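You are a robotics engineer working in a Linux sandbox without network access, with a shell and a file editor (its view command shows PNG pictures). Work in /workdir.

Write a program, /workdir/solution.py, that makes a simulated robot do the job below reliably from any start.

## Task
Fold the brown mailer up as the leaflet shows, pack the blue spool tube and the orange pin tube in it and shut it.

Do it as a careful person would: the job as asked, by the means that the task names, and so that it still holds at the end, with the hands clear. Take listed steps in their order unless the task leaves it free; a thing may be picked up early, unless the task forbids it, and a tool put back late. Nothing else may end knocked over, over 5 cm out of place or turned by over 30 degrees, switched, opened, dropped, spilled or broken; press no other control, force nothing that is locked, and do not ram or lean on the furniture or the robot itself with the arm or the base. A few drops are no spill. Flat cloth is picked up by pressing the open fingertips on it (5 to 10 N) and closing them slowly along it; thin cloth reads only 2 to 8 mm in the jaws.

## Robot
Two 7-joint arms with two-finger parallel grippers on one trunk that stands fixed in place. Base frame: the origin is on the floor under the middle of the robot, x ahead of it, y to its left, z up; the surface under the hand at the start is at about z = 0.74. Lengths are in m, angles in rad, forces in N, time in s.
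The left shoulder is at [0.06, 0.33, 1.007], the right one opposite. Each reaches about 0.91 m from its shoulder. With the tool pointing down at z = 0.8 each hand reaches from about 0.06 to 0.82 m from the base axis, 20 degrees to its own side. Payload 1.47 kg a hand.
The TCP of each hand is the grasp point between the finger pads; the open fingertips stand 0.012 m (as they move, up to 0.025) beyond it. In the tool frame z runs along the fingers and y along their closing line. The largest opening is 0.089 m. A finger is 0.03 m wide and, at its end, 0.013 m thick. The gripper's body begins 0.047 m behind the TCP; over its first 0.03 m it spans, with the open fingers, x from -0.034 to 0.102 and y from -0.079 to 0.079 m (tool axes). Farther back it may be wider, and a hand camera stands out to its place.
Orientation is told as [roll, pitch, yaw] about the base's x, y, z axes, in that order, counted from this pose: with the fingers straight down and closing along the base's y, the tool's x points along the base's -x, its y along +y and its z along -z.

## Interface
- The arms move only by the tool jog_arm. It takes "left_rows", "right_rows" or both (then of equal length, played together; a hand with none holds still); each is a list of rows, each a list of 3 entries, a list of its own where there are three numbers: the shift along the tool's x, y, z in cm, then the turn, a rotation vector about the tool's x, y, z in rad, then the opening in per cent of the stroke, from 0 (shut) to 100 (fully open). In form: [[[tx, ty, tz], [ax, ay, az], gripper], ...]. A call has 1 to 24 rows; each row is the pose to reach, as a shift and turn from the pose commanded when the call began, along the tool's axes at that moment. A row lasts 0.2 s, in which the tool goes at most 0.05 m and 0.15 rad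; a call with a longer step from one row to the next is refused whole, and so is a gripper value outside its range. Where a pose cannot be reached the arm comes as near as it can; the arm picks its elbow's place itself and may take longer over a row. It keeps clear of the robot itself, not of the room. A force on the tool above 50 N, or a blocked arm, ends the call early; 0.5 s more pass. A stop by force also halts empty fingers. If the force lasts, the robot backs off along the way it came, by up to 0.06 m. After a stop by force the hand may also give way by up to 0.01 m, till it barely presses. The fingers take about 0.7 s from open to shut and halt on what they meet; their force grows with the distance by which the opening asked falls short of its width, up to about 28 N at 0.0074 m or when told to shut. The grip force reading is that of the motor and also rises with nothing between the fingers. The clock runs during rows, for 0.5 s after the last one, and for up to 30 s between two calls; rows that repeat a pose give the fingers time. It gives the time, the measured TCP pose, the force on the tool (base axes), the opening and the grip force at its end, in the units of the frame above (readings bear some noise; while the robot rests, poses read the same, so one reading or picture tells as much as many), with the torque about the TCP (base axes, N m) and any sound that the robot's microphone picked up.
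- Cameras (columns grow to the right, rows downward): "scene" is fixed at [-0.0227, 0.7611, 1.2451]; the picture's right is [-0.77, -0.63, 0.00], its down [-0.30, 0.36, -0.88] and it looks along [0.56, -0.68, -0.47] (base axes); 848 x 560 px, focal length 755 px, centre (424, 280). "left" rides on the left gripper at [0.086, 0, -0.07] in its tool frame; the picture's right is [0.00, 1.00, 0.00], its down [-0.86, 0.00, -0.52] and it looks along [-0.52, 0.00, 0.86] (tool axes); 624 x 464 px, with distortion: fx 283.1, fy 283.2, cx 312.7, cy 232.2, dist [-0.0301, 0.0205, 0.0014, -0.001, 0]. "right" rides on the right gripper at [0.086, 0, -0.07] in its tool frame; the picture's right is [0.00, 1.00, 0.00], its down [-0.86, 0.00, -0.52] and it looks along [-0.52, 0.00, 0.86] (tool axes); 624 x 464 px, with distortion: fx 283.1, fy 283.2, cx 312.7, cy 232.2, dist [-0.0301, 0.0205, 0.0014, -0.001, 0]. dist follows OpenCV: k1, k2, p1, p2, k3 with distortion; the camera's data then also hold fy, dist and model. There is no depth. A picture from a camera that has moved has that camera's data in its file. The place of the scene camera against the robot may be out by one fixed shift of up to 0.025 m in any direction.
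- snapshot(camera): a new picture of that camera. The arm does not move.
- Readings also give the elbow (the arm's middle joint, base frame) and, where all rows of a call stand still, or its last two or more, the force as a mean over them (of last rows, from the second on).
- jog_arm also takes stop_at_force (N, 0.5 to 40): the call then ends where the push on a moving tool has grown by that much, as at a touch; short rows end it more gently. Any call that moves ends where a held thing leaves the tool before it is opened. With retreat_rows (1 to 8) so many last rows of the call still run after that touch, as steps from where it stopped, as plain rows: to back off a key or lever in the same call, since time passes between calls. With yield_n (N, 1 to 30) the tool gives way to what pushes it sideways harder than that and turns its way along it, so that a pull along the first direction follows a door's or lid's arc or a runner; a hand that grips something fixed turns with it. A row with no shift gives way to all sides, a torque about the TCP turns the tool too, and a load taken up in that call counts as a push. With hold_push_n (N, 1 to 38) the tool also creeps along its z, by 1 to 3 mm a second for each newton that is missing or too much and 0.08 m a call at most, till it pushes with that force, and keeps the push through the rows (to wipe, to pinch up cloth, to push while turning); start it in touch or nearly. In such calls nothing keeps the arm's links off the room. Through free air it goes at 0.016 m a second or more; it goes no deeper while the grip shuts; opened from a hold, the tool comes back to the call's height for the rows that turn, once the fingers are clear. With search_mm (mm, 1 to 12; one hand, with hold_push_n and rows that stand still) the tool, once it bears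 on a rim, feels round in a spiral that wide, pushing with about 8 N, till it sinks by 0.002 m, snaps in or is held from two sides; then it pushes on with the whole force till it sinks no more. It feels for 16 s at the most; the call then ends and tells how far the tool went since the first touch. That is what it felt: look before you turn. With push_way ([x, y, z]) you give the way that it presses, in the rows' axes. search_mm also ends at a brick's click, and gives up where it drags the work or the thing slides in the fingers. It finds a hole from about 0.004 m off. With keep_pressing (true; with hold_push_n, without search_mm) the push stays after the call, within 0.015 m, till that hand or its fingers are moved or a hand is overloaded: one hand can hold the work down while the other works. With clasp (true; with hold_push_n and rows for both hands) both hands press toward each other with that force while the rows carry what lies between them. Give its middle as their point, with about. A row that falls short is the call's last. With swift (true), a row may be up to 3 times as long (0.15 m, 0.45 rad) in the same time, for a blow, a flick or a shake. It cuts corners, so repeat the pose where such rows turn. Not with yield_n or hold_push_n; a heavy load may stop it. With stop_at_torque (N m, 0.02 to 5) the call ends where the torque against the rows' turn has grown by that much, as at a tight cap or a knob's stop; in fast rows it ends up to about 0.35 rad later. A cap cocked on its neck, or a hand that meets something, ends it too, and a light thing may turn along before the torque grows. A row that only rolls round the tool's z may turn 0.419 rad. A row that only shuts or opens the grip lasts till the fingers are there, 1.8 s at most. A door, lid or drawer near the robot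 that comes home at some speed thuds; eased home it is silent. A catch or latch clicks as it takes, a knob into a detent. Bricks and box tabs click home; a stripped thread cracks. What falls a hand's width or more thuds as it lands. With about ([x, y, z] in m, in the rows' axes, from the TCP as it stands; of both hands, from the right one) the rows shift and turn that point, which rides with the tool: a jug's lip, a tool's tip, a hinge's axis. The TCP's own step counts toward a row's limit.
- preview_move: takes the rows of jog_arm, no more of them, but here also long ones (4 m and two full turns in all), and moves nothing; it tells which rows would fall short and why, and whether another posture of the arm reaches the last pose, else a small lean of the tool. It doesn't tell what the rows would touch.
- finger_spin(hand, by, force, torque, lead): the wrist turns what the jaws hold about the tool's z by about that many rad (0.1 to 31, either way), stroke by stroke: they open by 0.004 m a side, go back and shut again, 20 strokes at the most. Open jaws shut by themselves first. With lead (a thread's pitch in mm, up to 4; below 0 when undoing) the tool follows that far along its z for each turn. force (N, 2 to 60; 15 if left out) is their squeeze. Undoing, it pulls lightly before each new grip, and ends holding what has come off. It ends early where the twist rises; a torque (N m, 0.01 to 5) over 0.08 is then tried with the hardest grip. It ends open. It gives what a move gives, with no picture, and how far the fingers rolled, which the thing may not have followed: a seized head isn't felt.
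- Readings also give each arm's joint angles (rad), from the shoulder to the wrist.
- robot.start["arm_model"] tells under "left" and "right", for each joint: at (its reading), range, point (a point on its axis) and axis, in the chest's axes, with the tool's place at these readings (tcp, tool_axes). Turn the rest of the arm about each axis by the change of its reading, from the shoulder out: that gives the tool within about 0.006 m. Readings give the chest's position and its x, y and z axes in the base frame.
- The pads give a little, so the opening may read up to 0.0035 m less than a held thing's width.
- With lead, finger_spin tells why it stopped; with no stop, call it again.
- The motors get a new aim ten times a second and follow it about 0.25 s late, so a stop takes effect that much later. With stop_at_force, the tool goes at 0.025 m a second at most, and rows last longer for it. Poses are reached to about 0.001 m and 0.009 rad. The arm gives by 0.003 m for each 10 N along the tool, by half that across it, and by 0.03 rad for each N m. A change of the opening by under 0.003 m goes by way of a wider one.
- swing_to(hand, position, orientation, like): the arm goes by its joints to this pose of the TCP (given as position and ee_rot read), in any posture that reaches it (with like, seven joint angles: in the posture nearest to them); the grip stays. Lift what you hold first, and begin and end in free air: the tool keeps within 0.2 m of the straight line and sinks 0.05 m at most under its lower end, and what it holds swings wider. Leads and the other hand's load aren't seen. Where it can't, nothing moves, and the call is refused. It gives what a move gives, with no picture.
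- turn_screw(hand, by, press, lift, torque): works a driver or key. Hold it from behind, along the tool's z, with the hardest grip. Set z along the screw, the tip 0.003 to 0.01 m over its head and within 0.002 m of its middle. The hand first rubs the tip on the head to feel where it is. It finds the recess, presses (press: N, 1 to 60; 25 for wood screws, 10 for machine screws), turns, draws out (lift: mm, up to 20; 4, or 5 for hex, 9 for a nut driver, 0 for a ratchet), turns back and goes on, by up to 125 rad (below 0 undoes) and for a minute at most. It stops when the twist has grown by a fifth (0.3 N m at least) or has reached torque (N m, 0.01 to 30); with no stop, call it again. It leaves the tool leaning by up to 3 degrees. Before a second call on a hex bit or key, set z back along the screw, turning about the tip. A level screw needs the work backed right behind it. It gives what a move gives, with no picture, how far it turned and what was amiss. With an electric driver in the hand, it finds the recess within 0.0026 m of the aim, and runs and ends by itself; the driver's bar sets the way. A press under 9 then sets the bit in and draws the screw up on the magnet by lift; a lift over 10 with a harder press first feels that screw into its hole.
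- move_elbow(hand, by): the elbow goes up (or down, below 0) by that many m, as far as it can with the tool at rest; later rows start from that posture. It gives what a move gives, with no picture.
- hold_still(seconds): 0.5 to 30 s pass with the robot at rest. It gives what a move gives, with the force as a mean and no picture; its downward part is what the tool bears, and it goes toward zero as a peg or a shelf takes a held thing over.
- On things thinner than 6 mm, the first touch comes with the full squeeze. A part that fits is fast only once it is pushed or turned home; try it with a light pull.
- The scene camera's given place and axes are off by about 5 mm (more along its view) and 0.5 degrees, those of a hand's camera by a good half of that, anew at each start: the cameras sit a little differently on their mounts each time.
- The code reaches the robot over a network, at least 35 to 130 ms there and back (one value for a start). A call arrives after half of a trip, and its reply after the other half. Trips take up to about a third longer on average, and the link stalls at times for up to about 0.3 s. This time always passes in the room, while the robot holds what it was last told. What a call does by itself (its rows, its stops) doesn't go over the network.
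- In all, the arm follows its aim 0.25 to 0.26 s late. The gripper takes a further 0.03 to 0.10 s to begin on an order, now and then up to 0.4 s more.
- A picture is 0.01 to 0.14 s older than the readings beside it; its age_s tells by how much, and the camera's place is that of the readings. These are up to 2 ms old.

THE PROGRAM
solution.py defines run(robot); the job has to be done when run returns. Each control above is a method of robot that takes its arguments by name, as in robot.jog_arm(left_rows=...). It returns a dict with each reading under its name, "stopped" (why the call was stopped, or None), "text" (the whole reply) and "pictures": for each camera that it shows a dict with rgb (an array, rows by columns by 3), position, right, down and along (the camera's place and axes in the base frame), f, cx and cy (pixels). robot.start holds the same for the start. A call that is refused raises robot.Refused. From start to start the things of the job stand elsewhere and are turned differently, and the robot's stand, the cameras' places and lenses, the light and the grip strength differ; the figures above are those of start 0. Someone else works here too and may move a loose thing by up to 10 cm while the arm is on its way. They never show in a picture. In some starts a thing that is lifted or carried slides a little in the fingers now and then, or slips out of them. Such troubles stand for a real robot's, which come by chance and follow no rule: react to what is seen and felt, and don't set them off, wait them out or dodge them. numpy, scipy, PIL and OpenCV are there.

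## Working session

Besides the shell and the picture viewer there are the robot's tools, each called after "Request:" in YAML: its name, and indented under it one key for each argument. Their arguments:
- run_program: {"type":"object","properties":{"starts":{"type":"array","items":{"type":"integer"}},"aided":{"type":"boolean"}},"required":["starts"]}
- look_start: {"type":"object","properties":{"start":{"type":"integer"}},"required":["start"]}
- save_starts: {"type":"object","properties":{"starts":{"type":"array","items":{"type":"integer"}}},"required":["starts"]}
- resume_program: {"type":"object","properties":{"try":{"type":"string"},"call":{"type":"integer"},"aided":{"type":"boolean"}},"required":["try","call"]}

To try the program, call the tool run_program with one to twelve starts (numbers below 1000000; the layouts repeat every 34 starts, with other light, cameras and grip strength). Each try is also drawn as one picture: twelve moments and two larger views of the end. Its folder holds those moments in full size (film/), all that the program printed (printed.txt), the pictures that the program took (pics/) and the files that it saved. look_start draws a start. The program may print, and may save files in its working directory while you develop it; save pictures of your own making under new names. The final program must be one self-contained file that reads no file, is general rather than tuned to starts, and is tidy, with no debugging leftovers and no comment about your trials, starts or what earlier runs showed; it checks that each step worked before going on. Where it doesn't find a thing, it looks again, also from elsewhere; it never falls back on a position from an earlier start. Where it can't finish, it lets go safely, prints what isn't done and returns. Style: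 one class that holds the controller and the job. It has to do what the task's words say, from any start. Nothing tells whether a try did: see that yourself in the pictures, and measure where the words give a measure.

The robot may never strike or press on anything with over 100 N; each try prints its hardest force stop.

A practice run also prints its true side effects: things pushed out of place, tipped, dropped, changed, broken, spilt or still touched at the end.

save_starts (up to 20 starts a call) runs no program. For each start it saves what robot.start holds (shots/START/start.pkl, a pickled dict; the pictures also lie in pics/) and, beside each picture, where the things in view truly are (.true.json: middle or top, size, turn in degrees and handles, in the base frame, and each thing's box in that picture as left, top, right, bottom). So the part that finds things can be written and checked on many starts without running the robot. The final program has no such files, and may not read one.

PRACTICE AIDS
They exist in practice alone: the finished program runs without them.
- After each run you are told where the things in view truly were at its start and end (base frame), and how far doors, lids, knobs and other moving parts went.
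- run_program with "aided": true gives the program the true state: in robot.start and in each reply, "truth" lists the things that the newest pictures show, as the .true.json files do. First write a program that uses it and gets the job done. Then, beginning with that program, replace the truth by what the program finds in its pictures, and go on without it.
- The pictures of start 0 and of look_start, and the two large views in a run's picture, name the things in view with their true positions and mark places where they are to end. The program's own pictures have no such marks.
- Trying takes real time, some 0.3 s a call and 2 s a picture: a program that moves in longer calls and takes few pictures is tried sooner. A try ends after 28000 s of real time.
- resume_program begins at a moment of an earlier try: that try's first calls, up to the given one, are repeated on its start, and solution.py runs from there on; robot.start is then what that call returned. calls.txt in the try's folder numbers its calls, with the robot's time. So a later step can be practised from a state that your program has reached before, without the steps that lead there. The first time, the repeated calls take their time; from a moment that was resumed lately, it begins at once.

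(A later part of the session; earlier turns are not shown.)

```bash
                orientation=Rotation.from_matrix(TO_ROOM.T @ axes @ TOOL_DOWN).as_euler("xyz").tolist())
        except self.robot.Refused:
            self.jog({hand: [p]})
            return
        self.aimed[hand] = p
        if self.reading["stopped"]:
            self.resume()
            raise Setback(self.reading["stopped"])

    def move(self, work=None, assist=None, **options):
        """Jog the working and the helping hand through a pose, or a list of poses, in the mailer's frame."""
        self.jog({hand: [self.in_room(p) for p in np.atleast_2d(way)]
                  for hand, way in ((self.worker, work), (self.helper, assist)) if way is not None}, **options)

    def reach(self, work=None, assist=None):
        """Swing the hands to poses in the mailer's frame."""
        for hand, p in ((self.worker, work), (self.helper, assist)):
            if p is not None:
                self.swing(hand, self.in_room(p))

    def pose_of(self, hand):
        return self.in_mailer(self.aimed[hand])

    def wait(self, seconds):
        self.reading = self.robot.hold_still(seconds=seconds)

    def back_off(self, *hands):
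        """Draw hands back along their fingers and then up, clear of everything."""
        for hand in hands:
            for _ in range(3):
                p = self.aimed[hand]
                loose = opened(p, min(OPEN, self.gap(hand) + 10)) if self.gap(hand) > 2 else p
                back = moved(loose, *(-np.clip(130 - p[2], 30, 70) * tcp(p)[1][:, 2]))
                try:
                    self.jog({hand: [loose, loose, back]}, speed=12)
                    self.jog({hand: [raised(back, max(0, 150 - back[2]))]})
                    break
                except Setback:
                    continue

    def achieve(self, what, done, step, check, tries=3):
        """Do a step and check on it until it is done."""
        for _ in range(tries):
            if done():
                return
            try:
                step()
            except Setback:
                self.back_off(*(hand for hand in HANDS if hand != self.holder))
            check()
        if not done():
            raise Unfinished(what)

    def crease(self, name, step, rest, enough, *hands):
        """Do a step until a panel, which it should leave at rest degrees, stays at enough or more."""
        guesses = [{name: angle} for angle in (rest, *range(0, 125, 20))]
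        self.achieve(f"the {name} panel does not stay folded", lambda: self.fold(name) >= enough, step,
                     lambda: self.look(*(hands or (self.worker,)), guesses=guesses))
E
cat > src/e_lay.py <<'E'

    # Finding the things and laying them out

    def survey(self):
        """Find the blank, calibrate the cameras on it, and map the table."""
        for ahead in (470, 560, 420):
            for hand, x, spin in (("left", -200, -90), ("right", 200, 270)):
                self.swing(hand, pose((x, ahead, 300), (0, 10), spin))
            overview = [self.view(camera) for camera in CAMERAS]
            self.state = self.search(overview, np.r_[0, 580, 0, 0 * self.state[3:]], (420, 240, 180), (30, 30, 15))
            x, y = np.clip(self.state[:2], (-120, 480), (120, 600))
            for hand, side in zip(HANDS, (-150, 150)):
                self.swing(hand, pose((x + side, y, 220), spin=90))
            views = [self.view(camera) for camera in CAMERAS]
            self.mounts, self.mounts_known = 0 * self.mounts, np.diag(MOUNT_SLACK.ravel() ** -2)
            fit = self.fit(overview + views, self.state, np.r_[30, 30, 15, np.full(16, 0.3)], True)
            if fit.share > 0.75:
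                break
        else:
            raise Unfinished("no flat blank is to be seen")
        self.state = fit.state
        self.map_table(overview + views, views[:2])

    def map_table(self, views, facing_robot):
        """Find the table's edge and ends, what of it is clear, and the place for folding."""
        xs, ys = GRID[0, :, 0], GRID[:, 0, 1]
        near = cells_showing(facing_robot, *TABLE_TINT)[:, abs(xs) < 450]
        self.edge = np.median(ys[near.argmax(0)[near.any(0)]]) - CELL / 2
        table = cells_showing(views, *TABLE_TINT)
        self.sides = xs[table[(ys > self.edge) & (ys < self.edge + 250)].mean(0) > 0.3][[0, -1]]
        self.clear = table | cells_showing(views, 0, 0) & grown(mailer_footprint(self.state), 10, 10)
        for tube in (BLUE, ORANGE):
            self.tubes[tube.name] = place = self.find_tube(tube, views)
            self.clear |= grown(footprint(tube_corners(tube, place)), 25, 25)
        self.clear = cv2.morphologyEx(self.clear, cv2.MORPH_CLOSE, np.ones((7, 7), np.uint8))
        self.clear[ys < self.edge] = 0
        blocked = (ys > self.edge + 280) & (self.clear[:, abs(xs + 40) < 75].mean(1) < 0.8)
        self.home = vec(-40, max(self.edge + 40, np.clip(ys[blocked].min() - 275, 388, 412)), 0)

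    def next_stroke(self, place):
        """Where one drag takes the blank: first toward the table's edge, then round its middle."""
        def middle(p):
            return p[:2] + 55 * vec(-sin(p[2]), cos(p[2]))

        shift, swivel = middle(self.home) - middle(place), np.clip(-place[2], -45, 45)
        if shift[1] < -25 and (abs(swivel) > 8 or abs(shift[0]) > 40):
            shift[0] = swivel = 0
        goal = np.r_[middle(place) + shift / max(1, np.linalg.norm(shift) / 130), place[2] + swivel]
        return np.r_[2 * goal[:2] - middle(goal), goal[2]]

    def needed_room(self):
        """The cells that the blank sweeps on its way home, and that the hands need round it there."""
        cells = footprint(corners((-330, 330), (-110, 135), (0,)) + self.home)
        place = self.state[:3]
        for _ in range(7):
            goal = self.next_stroke(place)
            for between in np.linspace(place, goal, 8):
                cells |= mailer_footprint(np.r_[between, self.state[3:]])
            place = goal
        return cells

    def in_the_way(self, tube):
        place = self.tubes[tube.name]
        return (grown(footprint(tube_corners(tube, place)), 20, 20) & self.needed_room()).any()

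    def parking_place(self, tube):
        """The nearest place where a tube, pointing ahead, is out of the way and easy to reach."""
        bad = grown(self.needed_room(), 50, tube.length / 2 + 35) | grown(1 - self.clear, 60, tube.length / 2 + 25)
        if tube.hand == "right":
            bad |= GRID[..., 0] > self.sides[1] - 105
        distance = np.linalg.norm(GRID[..., :2] - shoulder(tube.hand), axis=2)
        cost = np.linalg.norm(GRID[..., :2] - self.tubes[tube.name][:2], axis=2)
        cost[(bad > 0) | (distance > 670) | (distance < 340) | (GRID[..., 0] * shoulder(tube.hand)[0] < 0)] = np.inf
        if np.isinf(cost.min()):
            raise Unfinished(f"there is no room to put the {tube.name} aside")
        return np.r_[GRID[np.unravel_index(cost.argmin(), cost.shape)][:2], 90, 0]

    def park(self, tube):
        """Move a tube that lies in the way, or too far off for an upright hand."""
        def done():
            return not self.in_the_way(tube) and np.linalg.norm(self.tubes[tube.name][:2] - shoulder(tube.hand)) < 690

        def step():
            goal = self.parking_place(tube)
            held = self.pick(tube, by_ends=False)
            pitch = np.degrees(np.arcsin(tcp(held)[1][2, 0]))
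            down = pose((goal[0], goal[1], held[2] + 1), (0, -pitch), 90, held[6])
            self.swing(tube.hand, raised(down, 55))
            self.set_down(tube, [raised(down, 15)], down, 50)
            self.jog({tube.hand: [raised(self.aimed[tube.hand], 110)]})

        def check():
            self.tubes[tube.name] = self.find_tube(tube, [self.view(tube.hand)])

        self.achieve(f"the {tube.name} is in the way", done, step, check, 5)

    def drag(self):
        """Slide the flat blank one stroke toward home, under a finger of each hand."""
        start = self.state[:3].copy()
        goal = self.next_stroke(start)
        goal += np.clip(0.2 * (goal - start), (-12, -12, -5), (12, 12, 5))
        spots = [(x * k, y) for x, y in ((120, 0), (180, 0), (50, 0), (55, -80), (108, -76), (55, 80), (108, 78),
                                         (45, 160), (100, 165)) for k in (-1, 1)]

        def ends(spot):
            return np.array([place[:2] + turn_z(place[2])[:2, :2] @ spot for place in (start, goal)])

        def merit(pair):
            left, right = map(ends, pair)
            far = max(np.linalg.norm(way - shoulder(hand), axis=1).max() for hand, way in zip(HANDS, (left, right)))
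            near = min(left[:, 1].min(), right[:, 1].min())
            return (min((right - left)[:, 0].min(), 235) - 4 * max(0, max(self.edge + 30, 380) - near)
                    - max(0, far - 660) - 0.1 * abs(ends(np.mean(pair, 0) - (0, 20)) - (start[:2], goal[:2])).max()
                    - 0.05 * np.linalg.norm(np.subtract(*pair)))

        ways = {}
        for hand, spot in zip(HANDS, max(((a, b) for a in spots for b in spots), key=merit)):
            lean = reaching_lean(hand, ends(spot)[0])
            way = [carried(pose((*spot, 3)), place[:2], place[2]) for place in np.linspace(start, goal, 5)]
            ways[hand] = [touching(p[:3], UP, lean, 90 + p[5] - (start[2] + goal[2]) / 2) for p in way]
        self.bring({hand: raised(way[0], 110) for hand, way in ways.items()})
        self.jog({hand: [raised(way[0], 12)] for hand, way in ways.items()}, hold=1)
        self.jog({hand: [raised(way[0], -6)] for hand, way in ways.items()}, speed=6, hold=1)
        self.jog({hand: [raised(p, -6) for p in way[1:]] for hand, way in ways.items()}, speed=12, turn_rate=3.5, hold=1)
        self.jog({hand: [raised(way[-1], 15), raised(way[-1], 140)] for hand, way in ways.items()})
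        self.state[:3] = start + 0.82 * (goal - start)

    def bring(self, poses):
        """Take both hands to room poses side by side, first the one that moves away from the other."""
        order = HANDS if poses["left"][0] < self.aimed["left"][0] else HANDS[::-1]
        for hand in order:
            self.swing(hand, poses[hand])

    def lay_out(self):
        """Put the tubes aside and the blank square to the table's edge, with its front wall over it."""
        def done():
            return (abs(self.state[:3] - self.home) < (10, 5, 2)).all()

        def step():
            for tube in (BLUE, ORANGE):
                self.park(tube)
            self.drag()

        def check():
            views = [self.view(camera) for camera in CAMERAS]
            try:
                self.track(views, calibrate=True)
            except Setback:
                self.survey()

        for tube in (BLUE, ORANGE):
            self.park(tube)
        self.achieve("the blank does not slide into place", done, step, check, 12)
        self.look(*HANDS, calibrate=True)

    # Handling the tubes

    def find_tube(self, tube, views):
        """The place of a tube, from these views or else from further ones."""
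        sign = np.sign(shoulder(tube.hand)[0])
        for x, y in ((300, 480), (150, 620), (350, 620), (50, 480), (None, None)):
            place = self.tube_in(views, tube)
            if place is not None:
                return place
            if x:
                self.jog({tube.hand: [raised(self.aimed[tube.hand], max(0, 260 - self.aimed[tube.hand][2]))]})
                self.swing(tube.hand, pose((sign * x, y, 290), (0, 0), 90 + 180 * sign))
                views = [self.view(camera) for camera in CAMERAS]
        raise Unfinished(f"the {tube.name} is not to be seen")

    def pick(self, tube, by_ends):
        """Take a tube from the table by its sides or its ends, and lift it. Gives the pose of the grip."""
        hand, width = tube.hand, tube.length if by_ends else TUBE_WIDTH
        easy = 53 if hand == "left" else 127

        def grip(gap):
            place = self.tubes[tube.name]
            lean = reaching_lean(hand, place)
            spin = easy + wrap(place[2] + 90 * by_ends - easy, 180)
            axes = tool_axes(lean, spin)
            height = max(10, 6 + FINGER * abs(axes[2, 0]) + (gap / 2 + 7) * abs(axes[2, 1]))
            return pose(np.r_[place[:2], 13] + axes[:, 2] * (height - 13) / axes[2, 2], lean, spin, gap)

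        def back(p, distance):
            return moved(p, *(-distance * tcp(p)[1][:, 2]))

        wide = OPEN if by_ends else 55
        for distance in (120, 55, 55, 55):
            before = self.tubes[tube.name]
            if distance > 100 or np.linalg.norm((back(grip(wide), distance) - self.aimed[hand])[:6]) > 90:
                self.swing(hand, back(grip(wide), 120))
            self.jog({hand: [back(grip(wide), distance)]}, hold=1)
            self.tubes[tube.name] = self.find_tube(tube, [self.view(hand)])
            if distance < 100 and np.linalg.norm(self.tubes[tube.name][:2] - before[:2]) < 6:
                break
        self.jog({hand: [back(grip(wide), 26)]}, hold=1)
        self.jog({hand: [grip(wide)]}, stop_at_force=8)
        self.jog({hand: [grip(width - 8)]}, speed=4, hold=4)
        if abs(self.gap(hand) - width) > 4:
            raise Setback("the grip missed")
        held = self.aimed[hand]
        self.jog({hand: [raised(held, 60)]}, speed=20)
        return held

    def set_down(self, tube, way, down, gap):
        """Lower a held tube along a way of room poses until it is down, and open to gap."""
        hand = tube.hand
        self.jog({hand: way}, speed=20, hold=1)
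        if self.gap(hand) < down[6] + 3:
            raise Setback("the tube slipped out")
        try:
            self.jog({hand: [down]}, stop_at_force=10)
        except Setback:
            if self.aimed[hand][2] > down[2] + 15:
                raise
        self.jog({hand: [opened(self.aimed[hand], gap)]}, hold=3)

    def in_box(self, tube):
        """The corners of a tube in the mailer's frame."""
        return (tube_corners(tube, self.tubes[tube.name]) - np.r_[self.state[:2], 0]) @ turn_z(self.state[2])

    def pack(self, tube):
        """Lay the blue tube along the box's middle, or the orange one before it."""
        hand = self.side = tube.hand

        def done():
            return (abs(self.in_box(tube).mean(0)[:2]) < (60, 45)).all()

        def step():
            gap = self.pick(tube, by_ends=tube is ORANGE)[6]
            self.jog({hand: [raised(self.aimed[hand], 50)]})
            self.track([self.view(self.helper), self.view("scene")])
            if tube is BLUE:
                self.reach(pose((-150, -40, 120), (0, -15), 0))
                way = [pose((0, y, z), (0, -24), 0, gap) for y, z in ((-17, 105), (-7, 70), (6, 40), (11, 27))]
                wide = 33
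            else:
                self.reach(pose((-170, -40, 120), (0, 0), -90))
                y = np.clip(self.in_box(BLUE)[:, 1].min() - 22, -29, -22)
                way = [pose((0, y - back, z), (0, -4), -90, gap) for back, z in ((6, 100), (3, 70), (0, 28), (0, 14))]
                wide = OPEN
            way = [self.in_room(p) for p in way]
            self.set_down(tube, way[:-1], way[-1], wide)
            self.jog({hand: [opened(p, wide) for p in way[1::-1]]}, speed=20)
            self.move(pose((-190, -40, 150), (0, 0), self.pose_of(hand)[5], wide))

        def check():
            self.look(*HANDS)
            self.move(pose((-100, -10, 130), (-10, -5), 0))
            views = [self.view(hand)]
            self.move(pose((-165, 0, 140), (-20, 0), 0))
            inside = self.tube_in(views, tube, 2 * HALF)
            self.tubes[tube.name] = self.find_tube(tube, views) if inside is None else inside

        self.achieve(f"the {tube.name} is not in the box", done, step, check, 5)
E
cat > src/f_fold.py <<'E'

    # The front and back walls

    def crease_back(self):
        """Hold the back wall down, lift the floor by its overhanging end, then press the floor flat again."""
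        def floor(angle):
            point = vec(-15, 51.5, HALF) + turn_x(-angle) @ vec(0, -33, HALF)
            return touching(point, turn_x(-angle) @ UP, (0, 0.45 * angle), 90)

        def lift(angle, bite=0):
            return hook(51.5, 161.4, angle, np.interp(angle, (15, 50), (14, 28)), bite)

        hold = touching((15, 88, 3), UP, (0, 22), 90)
        self.reach(assist=moved(lift(0), 30, -12, 120))
        self.reach(raised(hold, 90))
        self.move([raised(hold, 40), raised(hold, 8)], [moved(lift(0), 0, -12, 50), moved(lift(0), 0, -12)], hold=1)
        self.move(raised(hold, -10), speed=6, hold=1)
        self.move(assist=lift(0, 3), speed=6, hold=1)
        self.move(assist=[lift(angle, 3) for angle in (5, 10, 15, 20, 30, 40, 50, 62, 75, 88, 100)], speed=20, hold=1)
        self.wait(4.5)
        self.move(assist=[lift(angle) for angle in (85, 70, 55, 42)] + [moved(lift(42), y=-35)])
        self.move([raised(hold, 15), moved(floor(48), 0, 6, 6)], moved(lift(42), y=-55))
        self.move([floor(angle) for angle in (48, 36, 24, 12, 0)], speed=8)
        self.move(raised(floor(0), -7), pose((170, -80, 130), (0, -15), 270), speed=12, hold=1)
        self.holder = self.worker

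    def fold_front(self):
        """Hook the front wall from under the table's edge and bend it well over, so that it springs back upright."""
        def lift(angle, depth=14, bite=0):
            over = max(0, angle - 90)
            return hook(-51.5, 58.4, angle, depth, bite, 38 + 0.15 * over, 27 + 0.22 * over)

        start = max(0, self.fold("front") - 4)
        self.reach(assist=moved(lift(start), 30, -15, 110))
        self.move(assist=[moved(lift(start), 0, -15, 50), moved(lift(start), 0, -12)], hold=1)
        self.move(assist=lift(start, bite=5), speed=6, hold=1)
        self.move(assist=[lift(a, bite=6 - a / 10) for a in (10, 20, 30, 45, 60) if a > start]
                  + [lift(a, 12) for a in (75, 90, 105, 120, 135, 144)], speed=12, hold=2)
        self.wait(8)
        self.move(assist=[lift(120), lift(95), lift(78), moved(lift(78), 0, -10, 10), moved(lift(78), 80, -10, 65)])

    def fold_back(self):
        """Hold a side panel down and push the back wall, with the lid on it, up and well over."""
        def push(angle, radius, depth=0, x=15, lean=8):
            return mirrored_in_y(hook(-51.5, radius, angle, depth, 0, x, lean))

        def lift(angle, depth=56):
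            return push(angle, 210.5, depth, -35 + 0.7 * (angle - 44), -4 + 0.23 * max(0, angle - 62))

        start = self.fold("back") + 2
        hold = touching((170, -5, 3), UP, (15, 0), 0)
        behind = moved(lift(start, 52), y=14)
        above = raised(behind, 78) - vec(0, 0, 0, 0, 8, 0, 0)
        if self.holder:
            self.holder = None
            self.move([raised(self.pose_of(self.worker), 110), pose((-35, 120, 185), (0, -10), 90), above])
        else:
            self.reach(moved(above, -150))
            self.move(above)
        self.reach(assist=pose((170, -15, 110), (15, 0), 0))
        self.move(behind, raised(hold, 8), hold=1)
        self.move(assist=raised(hold, -7), speed=6, hold=1)
        self.move([lift(a) for a in (start, 52, 62, 74, 80, 90, 100, 114) if a >= start], speed=25, hold=1)
        self.move([push(117, 120), push(120, 70)], speed=15, hold=1)
        self.move([push(a, 70) for a in (128, 136, 146)], speed=8, hold=2)
        self.wait(8)
        away = moved(push(92, 150), 0, 30, 10)
        self.move([push(125, 70), push(112, 80), push(108, 150), push(92, 150), away])
        self.move([moved(away, -90, 0, 30), pose((-215, 60, 170), (0, 0), 90)], raised(hold, 110))

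    def raise_walls(self):
        self.move(*(opened(self.pose_of(hand), 0) for hand in HANDS))
        self.crease("back", self.crease_back, 42, 25, "right")
        self.crease("front", self.fold_front, 85, 74, "right")
        self.crease("back", self.fold_back, 85, 74, *HANDS)

    def hold_front(self, x=45, z=16, lean=12):
        """Pinch the front wall with the helping hand and bear down on it."""
        def grip(gap=0, y=0):
            return pose((x, y - 51.5, z), (lean, 0), 0, gap)

        def step():
            wide = grip(36, -np.clip(45 * cos(self.fold("front")), -5, 9))
            self.reach(assist=moved(wide, 70, -10, 125 - z))
            self.move(assist=[moved(wide, 15, 0, 90 - z), moved(wide, 13, 0, 75 - z), wide], speed=25, hold=1)
            self.move(assist=[grip(20, -1), grip()], speed=5, hold=3)
            if not 1 < self.gap(self.helper) < 7:
                raise Setback("the fingers missed the wall")
            self.move(assist=raised(grip(), -4), speed=6, hold=2)
            self.holder = self.helper

        self.achieve("the front wall cannot be gripped", lambda: self.holder, step,
                     lambda: self.look(self.worker, guesses=({"front": 90}, {})))

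    def release_front(self):
        loose = opened(raised(self.pose_of(self.helper), 4), 24)
        self.move(assist=[opened(loose, 0), loose], hold=2)
        over = moved(loose, 0.2 * (78 - loose[2]), 0, 78 - loose[2])
        self.move(assist=[over, pose((130, -70, 115), (5, 0), 0, 24), pose((200, -50, 140), (5, 0), 0)], speed=30)
        self.holder = None

    def slide_to(self, place):
        """Slide the mailer by its held front wall."""
        grip = self.pose_of(self.helper)
        self.move(assist=raised(grip, 6))
        self.state[:3] = place
        self.move(assist=raised(grip, 6), speed=12, turn_rate=2.5)
        self.move(assist=grip, speed=6, hold=1)

    # The ears

    def back_ear(self, angle, height, radius, wall=85):
        """A point on the outer face of the back ear, and the normal there."""
        axes = turn_x(wall) @ turn_y(angle)
        return vec(-85, 51.5, HALF) + axes @ vec(-radius, height, -HALF), -axes[:, 2]

    def crease_back_ear(self):
        """Break the back ear's crease from behind, low down, so that the wall does not go with it."""
        def push(angle):
            def at(*values):
                return np.interp(angle, (0, 30, 55, 90, 125), values)

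            lean, spin = (at(-36, -42, -36, -40, -44), at(24, 4, -8, -17, -17)), at(186, 212, 205, 180, 180)
            if angle > 40:
                return touching(*self.back_ear(angle, at(0, 0, 16, 23, 26), at(0, 0, 42, 37, 37), at(0, 0, 90, 86, 86)),
                                lean, spin)
            point = self.back_ear(angle, at(17, 16, 16, 0, 0), 43, at(85, 88, 88, 0, 0))[0]
            return pose(point, lean, spin, contact=(FINGER, -12.7, -5))

        behind = moved(push(0), y=12)
        self.reach(pose((-230, 20, 130), (-10, 0), 170))
        self.move([moved(behind, -45, 0, 60), moved(behind, -25, 0, 5), behind], hold=1)
        self.move([push(a) for a in (0, 10, 20, 30, 40, 55, 70, 85, 100, 116)], speed=12, hold=12)
        self.move([push(a) for a in (100, 80, 62)] + [moved(push(62), -30, 0, 30), pose((-200, -10, 125), (-5, 0), 180)])

    def press_back_ear(self):
        """Bend the back ear far over with an upright finger, so that it stays square."""
        def push(angle):
            return touching(*self.back_ear(angle, 13, 27), (1, np.interp(angle, (60, 120), (-26, -21))), -75)

        start = np.clip(self.fold("back ear") + 4, 50, 80)
        before = moved(push(start), -8, -4)
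        self.reach(pose((-170, -10, 110), (0, -10), -75))
        self.move([moved(before, -5, -25, 60), before], hold=1)
        self.move([push(a) for a in (start + 8, 90, 110, 130, 145, 158)], speed=12, hold=6)
        self.wait(5)
        self.move([push(130), push(105), push(85), moved(push(85), -10), moved(push(85), -12, -25, 60),
                   pose((-170, -15, 115), (-5, -10), -60)])

    def square_back(self):
        """Push the back wall upright by the lid's wing."""
        def push(y):
            return pose((-122, y + 8, 112), (-22, 0), 0)

        self.reach(pose((-190, 10, 120), (-15, 0), 0))
        self.move([pose((-190, 100, 120), (-22, 0), 0), push(100)])
        self.move(push(54), speed=15, hold=3)
        self.move([push(80), pose((-200, 90, 120), (-22, 0), 0), pose((-200, 0, 130), (-15, 0), 0)])

    def fold_front_ear(self):
        def push(angle):
            axes = turn_z(-angle)
            return touching(vec(-85, -52, 34) + axes @ vec(-30, -HALF, 0), -axes[:, 1],
                            (-14, np.interp(angle, (20, 90), (0, -15))), 175)

        start = np.clip(self.fold("front ear") - 5, 0, 70)
        before = moved(push(start), -14 * sin(start), -14 * cos(start))
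        self.reach(pose((-190, -30, 115), (-10, 0), 175))
        self.move([raised(before, 50), before], hold=1)
        self.move([push(a) for a in (start, 20, 40, 60, 80, 100, 120, 140, 158) if a >= start], speed=15, hold=16)
        self.move([push(a) for a in (135, 110, 85, 70)] + [moved(push(70), -20, -10, 45),
                                                          pose((-190, -30, 115), (-10, 0), 175)])

    # The side walls

    def lift_side(self):
        """Roll the blank on its far side, get a finger under the side panel and crease it."""
        def lift(angle, depth, bite=0):
            axes = turn_y(angle)
            end = vec(-88.3, -22, HALF) + axes @ vec(bite - 123.3, 0, -HALF)
            way = vec(-sin(35), 0, cos(35)) if angle < 55 else -axes[:, 0]
            return pose(end - depth * way, (-35, 0), 0, contact=(FINGER, 0, 0))

        down = self.pose_of(self.helper)
        level = raised(down, 4)
        roll, pivot = (7.5, 88) if self.fold(f"{self.helper} outer") > 45 else (5.3, 212)
        rolled = np.r_[vec(pivot, 0, 0) + turn_y(roll) @ (level[:3] - (pivot, 0, 0)), level[3] + roll, level[4:]]
        under = raised(lift(0, 15, 4), 33)
        self.reach(pose((-220, -10, 110), (-20, 0), 0))
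        self.move([moved(under, -20, 10, 50), moved(under, -25)], [level, rolled], hold=1)
        try:
            self.move(under, speed=8, hold=1)
            self.move([lift(25, 15, 5), lift(35, 15, 5), lift(40, 17, 5)], [(level + rolled) / 2, level, down],
                      speed=8, hold=4)
        except Setback:
            self.move(assist=down, speed=8)
            raise
        self.move([lift(a, 20, 3) for a in (50, 60, 75, 85, 96)], speed=20, hold=10)
        self.move([lift(a, 20) for a in (70, 50, 42)] + [moved(lift(42, 20), -14), moved(lift(42, 20), -16, 0, 70)])

    def roll_side(self):
        """Stand the outer wall up, roll the inner wall over the ears and squeeze it until its tab clicks in."""
        def behind_end(outer, top, depth=16):
            def along(angle):
                return vec(-cos(angle), 0, sin(angle))

            total = outer + top
            normal = vec(-sin(total), 0, -cos(total))
            spin, gap = np.interp(total, (46, 90, 180), (-52, -62, -82)), np.interp(top, (30, 90), (30, 62))
            end = vec(-88.3, -4, HALF) + 59 * along(outer) + 6.7 * along(outer + top / 2) + 57.6 * along(total)
            if total < 90:
                finger = touching(end + HALF * normal - depth * UP, vec(-1, 0, 0), (0, 0), spin)
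            else:
                finger = touching(end + HALF * normal - depth * along(total), normal, (0, 0), spin)
            return opened(moved(finger, gap / 2 * sin(spin), -gap / 2 * cos(spin)), gap)

        def jaws(z, gap, outside=-89.5):
            return pose((outside + gap / 2, -8, z), (0, 0), -90, gap)

        start = np.clip(self.fold("outer"), 35, 58)
        before = moved(behind_end(start, 0, 24), -18)
        self.reach(moved(before, 0, 0, 70))
        self.move([moved(before, -5, 0, 30), before])
        self.move([behind_end(start, 0, 24), behind_end(60, 0, 21), behind_end(75, 0, 18), behind_end(90, 0)],
                  speed=20, hold=3)
        self.move([behind_end(91, top) for top in (15, 30, 45, 60, 75, 90)], speed=10, hold=5)
        self.move([jaws(44, 54, -93), jaws(27, 43)], speed=8, hold=3)
        self.move([jaws(19, 32), jaws(18, 26)], speed=4, hold=3)
        self.move([jaws(19, 18), jaws(20, 10), opened(jaws(20, 10), 0)], speed=3, hold=4)
        self.move(opened(jaws(20, 10), 5.5), hold=4)
        self.move([opened(jaws(z, 10), 5.5) for z in (10, 5)], speed=4, hold=4)
        self.move([opened(jaws(16, 10), 5.5), opened(jaws(16, 10), 24), opened(jaws(76, 10), 24)])
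        top = pose((-84, -8, 62), (0, 0), -90)
        self.move([raised(top, 14), raised(top, 8)], hold=2)
        self.move(raised(top, -8), speed=3, hold=3)
        self.move([raised(top, 20), moved(top, -80, 0, 60)])

    def build_side(self, side):
        """Fold in both ears of one side and lock its double wall over them."""
        self.side = side
        self.hold_front()
        if (abs(self.state[:3] - self.home) > (25, 15, 6)).any():
            self.slide_to(self.home)
        self.crease("back ear", self.crease_back_ear, 58, 42)
        self.crease("back ear", self.press_back_ear, 85, 78)
        self.crease("back", self.square_back, 86, 82)
        self.crease("front ear", self.fold_front_ear, 85, 78)
        self.crease("outer", self.lift_side, 46, 30)
        shapes = [dict(zip(("outer", "top", "inner"), angles)) for angles in ((90, 90, 90), (51, 54, 40), (48, 0, 0))]
        self.achieve(f"the {side} wall does not lock", lambda: self.fold("outer") > 78, self.roll_side,
                     lambda: self.look(self.worker, guesses=shapes))
        for name in ("outer", "top", "inner", "front ear", "back ear"):
            self.state[self.panel(name) + 2] = 90
        if side == "right":
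            self.slide_to(vec(-20, max(490, self.edge + 52), 0))
        self.release_front()
        self.look(*HANDS)

    # The lid

    def fold_wing(self):
        """Bend a wing of the upright lid far over, so that it stays square."""
        def push(angle):
            def at(*values):
                return np.interp(angle, (0, 30, 60, 90, 130, 165), values)

            axes = turn_z(angle)
            point = vec(-77, 51.5, 60.6 + at(47, 47, 50, 52, 55, 55)) + axes @ vec(-at(45, 45, 40, 38, 38, 38), HALF, 0)
            lean, spin = (at(-28, -34, -36, -40, -45, -45), at(18, 4, -6, -12, -18, -24)), at(186, 210, 200, 185, 180, 180)
            if angle <= 30:
                return pose(point, lean, spin, contact=(FINGER, -12.7, -5))
            return touching(point, axes[:, 1], lean, spin)

        behind = moved(push(0), y=14)
        self.reach(pose((-200, 40, 150), (-15, 0), 180))
        self.move([moved(behind, -50, 0, 10), behind], hold=1)
        self.move([push(a) for a in (0, 10, 20, 30, 45, 60, 75, 90, 110, 130, 145, 160)], speed=12, hold=4)
        self.wait(5)
        self.move([push(135), push(110), push(88), moved(push(88), -60, 0, 30), pose((-200, 0, 160), (-10, 0), 180)])

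    def crease_flap(self):
        """Pinch the tuck flap from the side and turn it forward."""
        lid = turn_x(self.fold("back") + self.fold("lid") - 90)

        def pinch(angle, gap=0, x=-56):
            point = vec(x, 51.5, 60.6) + lid @ (99.4 * UP + turn_x(angle) @ (28 * UP))
            return pose_from_axes(point, lid @ turn_x(angle) @ turn_y(-80) @ TOOL_DOWN, gap, 180 - 0.85 * angle)

        start = max(0, self.fold("flap"))
        self.reach(raised(pinch(start, x=-135), 15))
        self.move([pinch(start, 30, -110), pinch(start, 30)], hold=1)
        self.move([pinch(start, 15), pinch(start)], speed=5, hold=3)
        self.move([pinch(a) for a in (start, 10, 20, 30, 45, 60, 72) if a >= start], turn_rate=4, hold=8)
        self.move([pinch(55), pinch(40), pinch(40, 24), pinch(40, 24, -135), pinch(40, 0, -160)])

    def prepare_lid(self, side):
        self.side = side
        self.hold_front(30, 36, 5)
        self.crease("wing", self.fold_wing, 90, 80)
        if side == "left":
            self.crease("flap", self.crease_flap, 35, 22)
        self.release_front()
        self.look(*HANDS)

    def tuck_in(self):
        """Shut the lid with open jaws: the front finger folds the flap in while the rear one drives the lid."""
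        hinge = vec(26, 51.5, 60.6)

        def on_flap(lid, flap, radius=37):
            """The lid stands at lid degrees from shut; the front finger is radius from the flap's crease."""
            tilt = lid - flap
            lean = (-12, np.interp(tilt, (-85, -48, 5, 55), (-19, -12, 4, 14)))
            axes, normal, lid_normal = tool_axes(lean, 180), turn_x(-tilt) @ UP, turn_x(-lid) @ UP
            inner = normal @ axes[:, 1] > 0
            point = (hinge + turn_x(-lid) @ vec(0, -99.4, 0) + turn_x(-tilt) @ vec(0, -radius - 7 * inner, HALF)
                     + normal * FINGER * abs(normal @ axes[:, 0]) + 7 * inner * axes[:, 1])
            gap = 56
            if lid < 55:
                gap = (lid_normal @ (hinge - point) + np.interp(lid, (28, 38), (0, 2))
                       + FINGER * abs(lid_normal @ axes[:, 0])) / (lid_normal @ axes[:, 1])
            return pose(point, lean, 180, gap, (0, -gap / 2, 0))

        def on_lid(lid, radius, lean):
            normal = turn_x(-lid) @ UP
            lift = HALF + FINGER * abs(normal @ tool_axes((-12, lean), 180)[:, 0])
            return pose(hinge + turn_x(-lid) @ vec(0, -radius, lift), (-12, lean), 180, 52, (0, 26, 0))

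        press = pose((97, -15, 62.9), (20, 0), 0)
        self.reach(assist=moved(press, 80, 0, 70))
        self.move(assist=[moved(press, 10, 0, 30), raised(press, 6)], hold=1)
        self.move(assist=raised(press, -11), speed=5, hold=2)
        above = on_flap(180 - self.fold("back") - self.fold("lid"), self.fold("flap"))
        self.reach(pose((-170, 30, 240), (-10, 0), 180))
        self.move([pose((-60, 40, 260), (-10, 0), 180), raised(above, 45), raised(above, 10)], hold=1)
        self.move([above] + [on_flap(*a) for a in ((88, 45), (87, 55), (87, 65), (86, 75), (85, 85))], speed=8, hold=3)
        self.move([on_flap(*a) for a in ((75, 85), (62, 85), (50, 85), (38, 86))], speed=8, hold=3)
        self.move([on_flap(36, 98), on_flap(35, 111)], speed=8, hold=3)
        last = on_flap(16, 103, 18)
        self.move([on_flap(31, 112, 36), on_flap(27, 112, 34), on_flap(22, 110, 27), last], speed=6, hold=3)
        radius = np.linalg.norm((last[:3] + tcp(last)[1][:, 1] * last[6] / 2 - hinge)[1:])
        self.move([on_lid(lid, radius, lean) for lid, lean in ((15, -15), (8, -8), (0, -2), (-4, 0), (-7, 0))],
                  speed=4, hold=2)
        self.wait(6)
        self.move(raised(on_lid(0, radius, 0), 60), speed=8)
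        self.move(pose((-170, 0, 160), (0, 0), 180), [raised(press, 30), pose((190, 0, 160), (0, 0), 0)])

    def shut(self):
        self.side = "left"
        shapes = [{"lid": lid, "flap": flap} for lid, flap in ((90, 90), (70, 85), (45, 60), (20, 50), (0, 35))]
        self.achieve("the lid does not stay shut", lambda: self.fold("lid") > 84, self.tuck_in,
                     lambda: self.look(*HANDS, guesses=shapes))

    # The job

    def stages(self):
        return [("find the things", self.survey),
                ("lay out the blank", self.lay_out),
                ("raise the front and back walls", self.raise_walls),
                ("lock the left wall", lambda: self.build_side("left")),
                ("lock the right wall", lambda: self.build_side("right")),
                ("pack the blue spool tube", lambda: self.pack(BLUE)),
                ("pack the orange pin tube", lambda: self.pack(ORANGE)),
                ("fold the right wing", lambda: self.prepare_lid("right")),
                ("fold the left wing and the flap", lambda: self.prepare_lid("left")),
                ("shut the lid", self.shut)]

    def run(self):
        stages = self.stages()
        for index, (_, stage) in enumerate(stages):
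            try:
                stage()
            except (Unfinished, Setback, self.robot.Refused) as trouble:
                self.back_off(*HANDS)
                print(f"Stopped: {trouble}. Not done: {', '.join(name for name, _ in stages[index:])}.")
                return
        print("The mailer is folded, packed and shut.")


def run(robot):
    MailerJob(robot).run()
E
python - <<'E'
s=open('/workdir/src/a_head.py').read()
s=s.replace('''def shoulder(hand):''','''def mirrored_in_y(p):
    return vec(p[0], -p[1], p[2], p[3], -p[4], 360 - p[5], p[6])


def hook(hinge, length, angle, depth, bite=0, x=35, lean=27):
    """The narrow side of the fingers under the end of a panel that points at the robot.

    The panel is hinged at y = hinge and stands at angle; the finger tips reach depth past its end.
    """
    axes = turn_x(-angle)
    end = vec(x, hinge, HALF) + axes @ vec(0, bite - length, -HALF)
    way = vec(0, -sin(lean), cos(lean)) if angle < 90 - lean else -axes[:, 1]
    return pose(end - depth * way, (0, -lean), 270, contact=(-FINGER, 0, 0))


def shoulder(hand):''')
open('/workdir/src/a_head.py','w').write(s)
E
cat > build.py <<'E'
def source(): return ''.join(open(f'/workdir/src/{n}.py').read() for n in('a_head','b_model','c_pics','c2_ctl','d_vis','e_lay','f_fold'))
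E
python - <<'E'
import build
exec(build.source())
import types
old={}
exec(open('core1.py').read().replace("_f=open('log.txt','w')","").replace("_q=open('q.txt','w')","")+open('steps.py').read(),old)
print(abs(hook(51.5,161.4,40,20,3)-old['hook'](51.5,161.4,40,20,bite=3)).max(),abs(mirrored_in_y(hook(-51.5,210.5,70,56,0,-20,-3))-old['back'](70,210.5,56,-20,-3)).max())
print(MailerJob.back_ear(None,40,16,43,88),old['ear'](40,16,43,88),tip_length(20),old['tipz'](20))
E
```

```text
0.0 3.552713678800501e-15
(array([-118.90409247,   25.58372888,   18.41476884]), array([-0.64278761,  0.76557779, -0.02673457])) (array([-118.90409247,   25.58372888,   18.41476884]), array([-0.64278761,  0.76557779, -0.02673457])) 24.949784505851632 24.953284505851634
```

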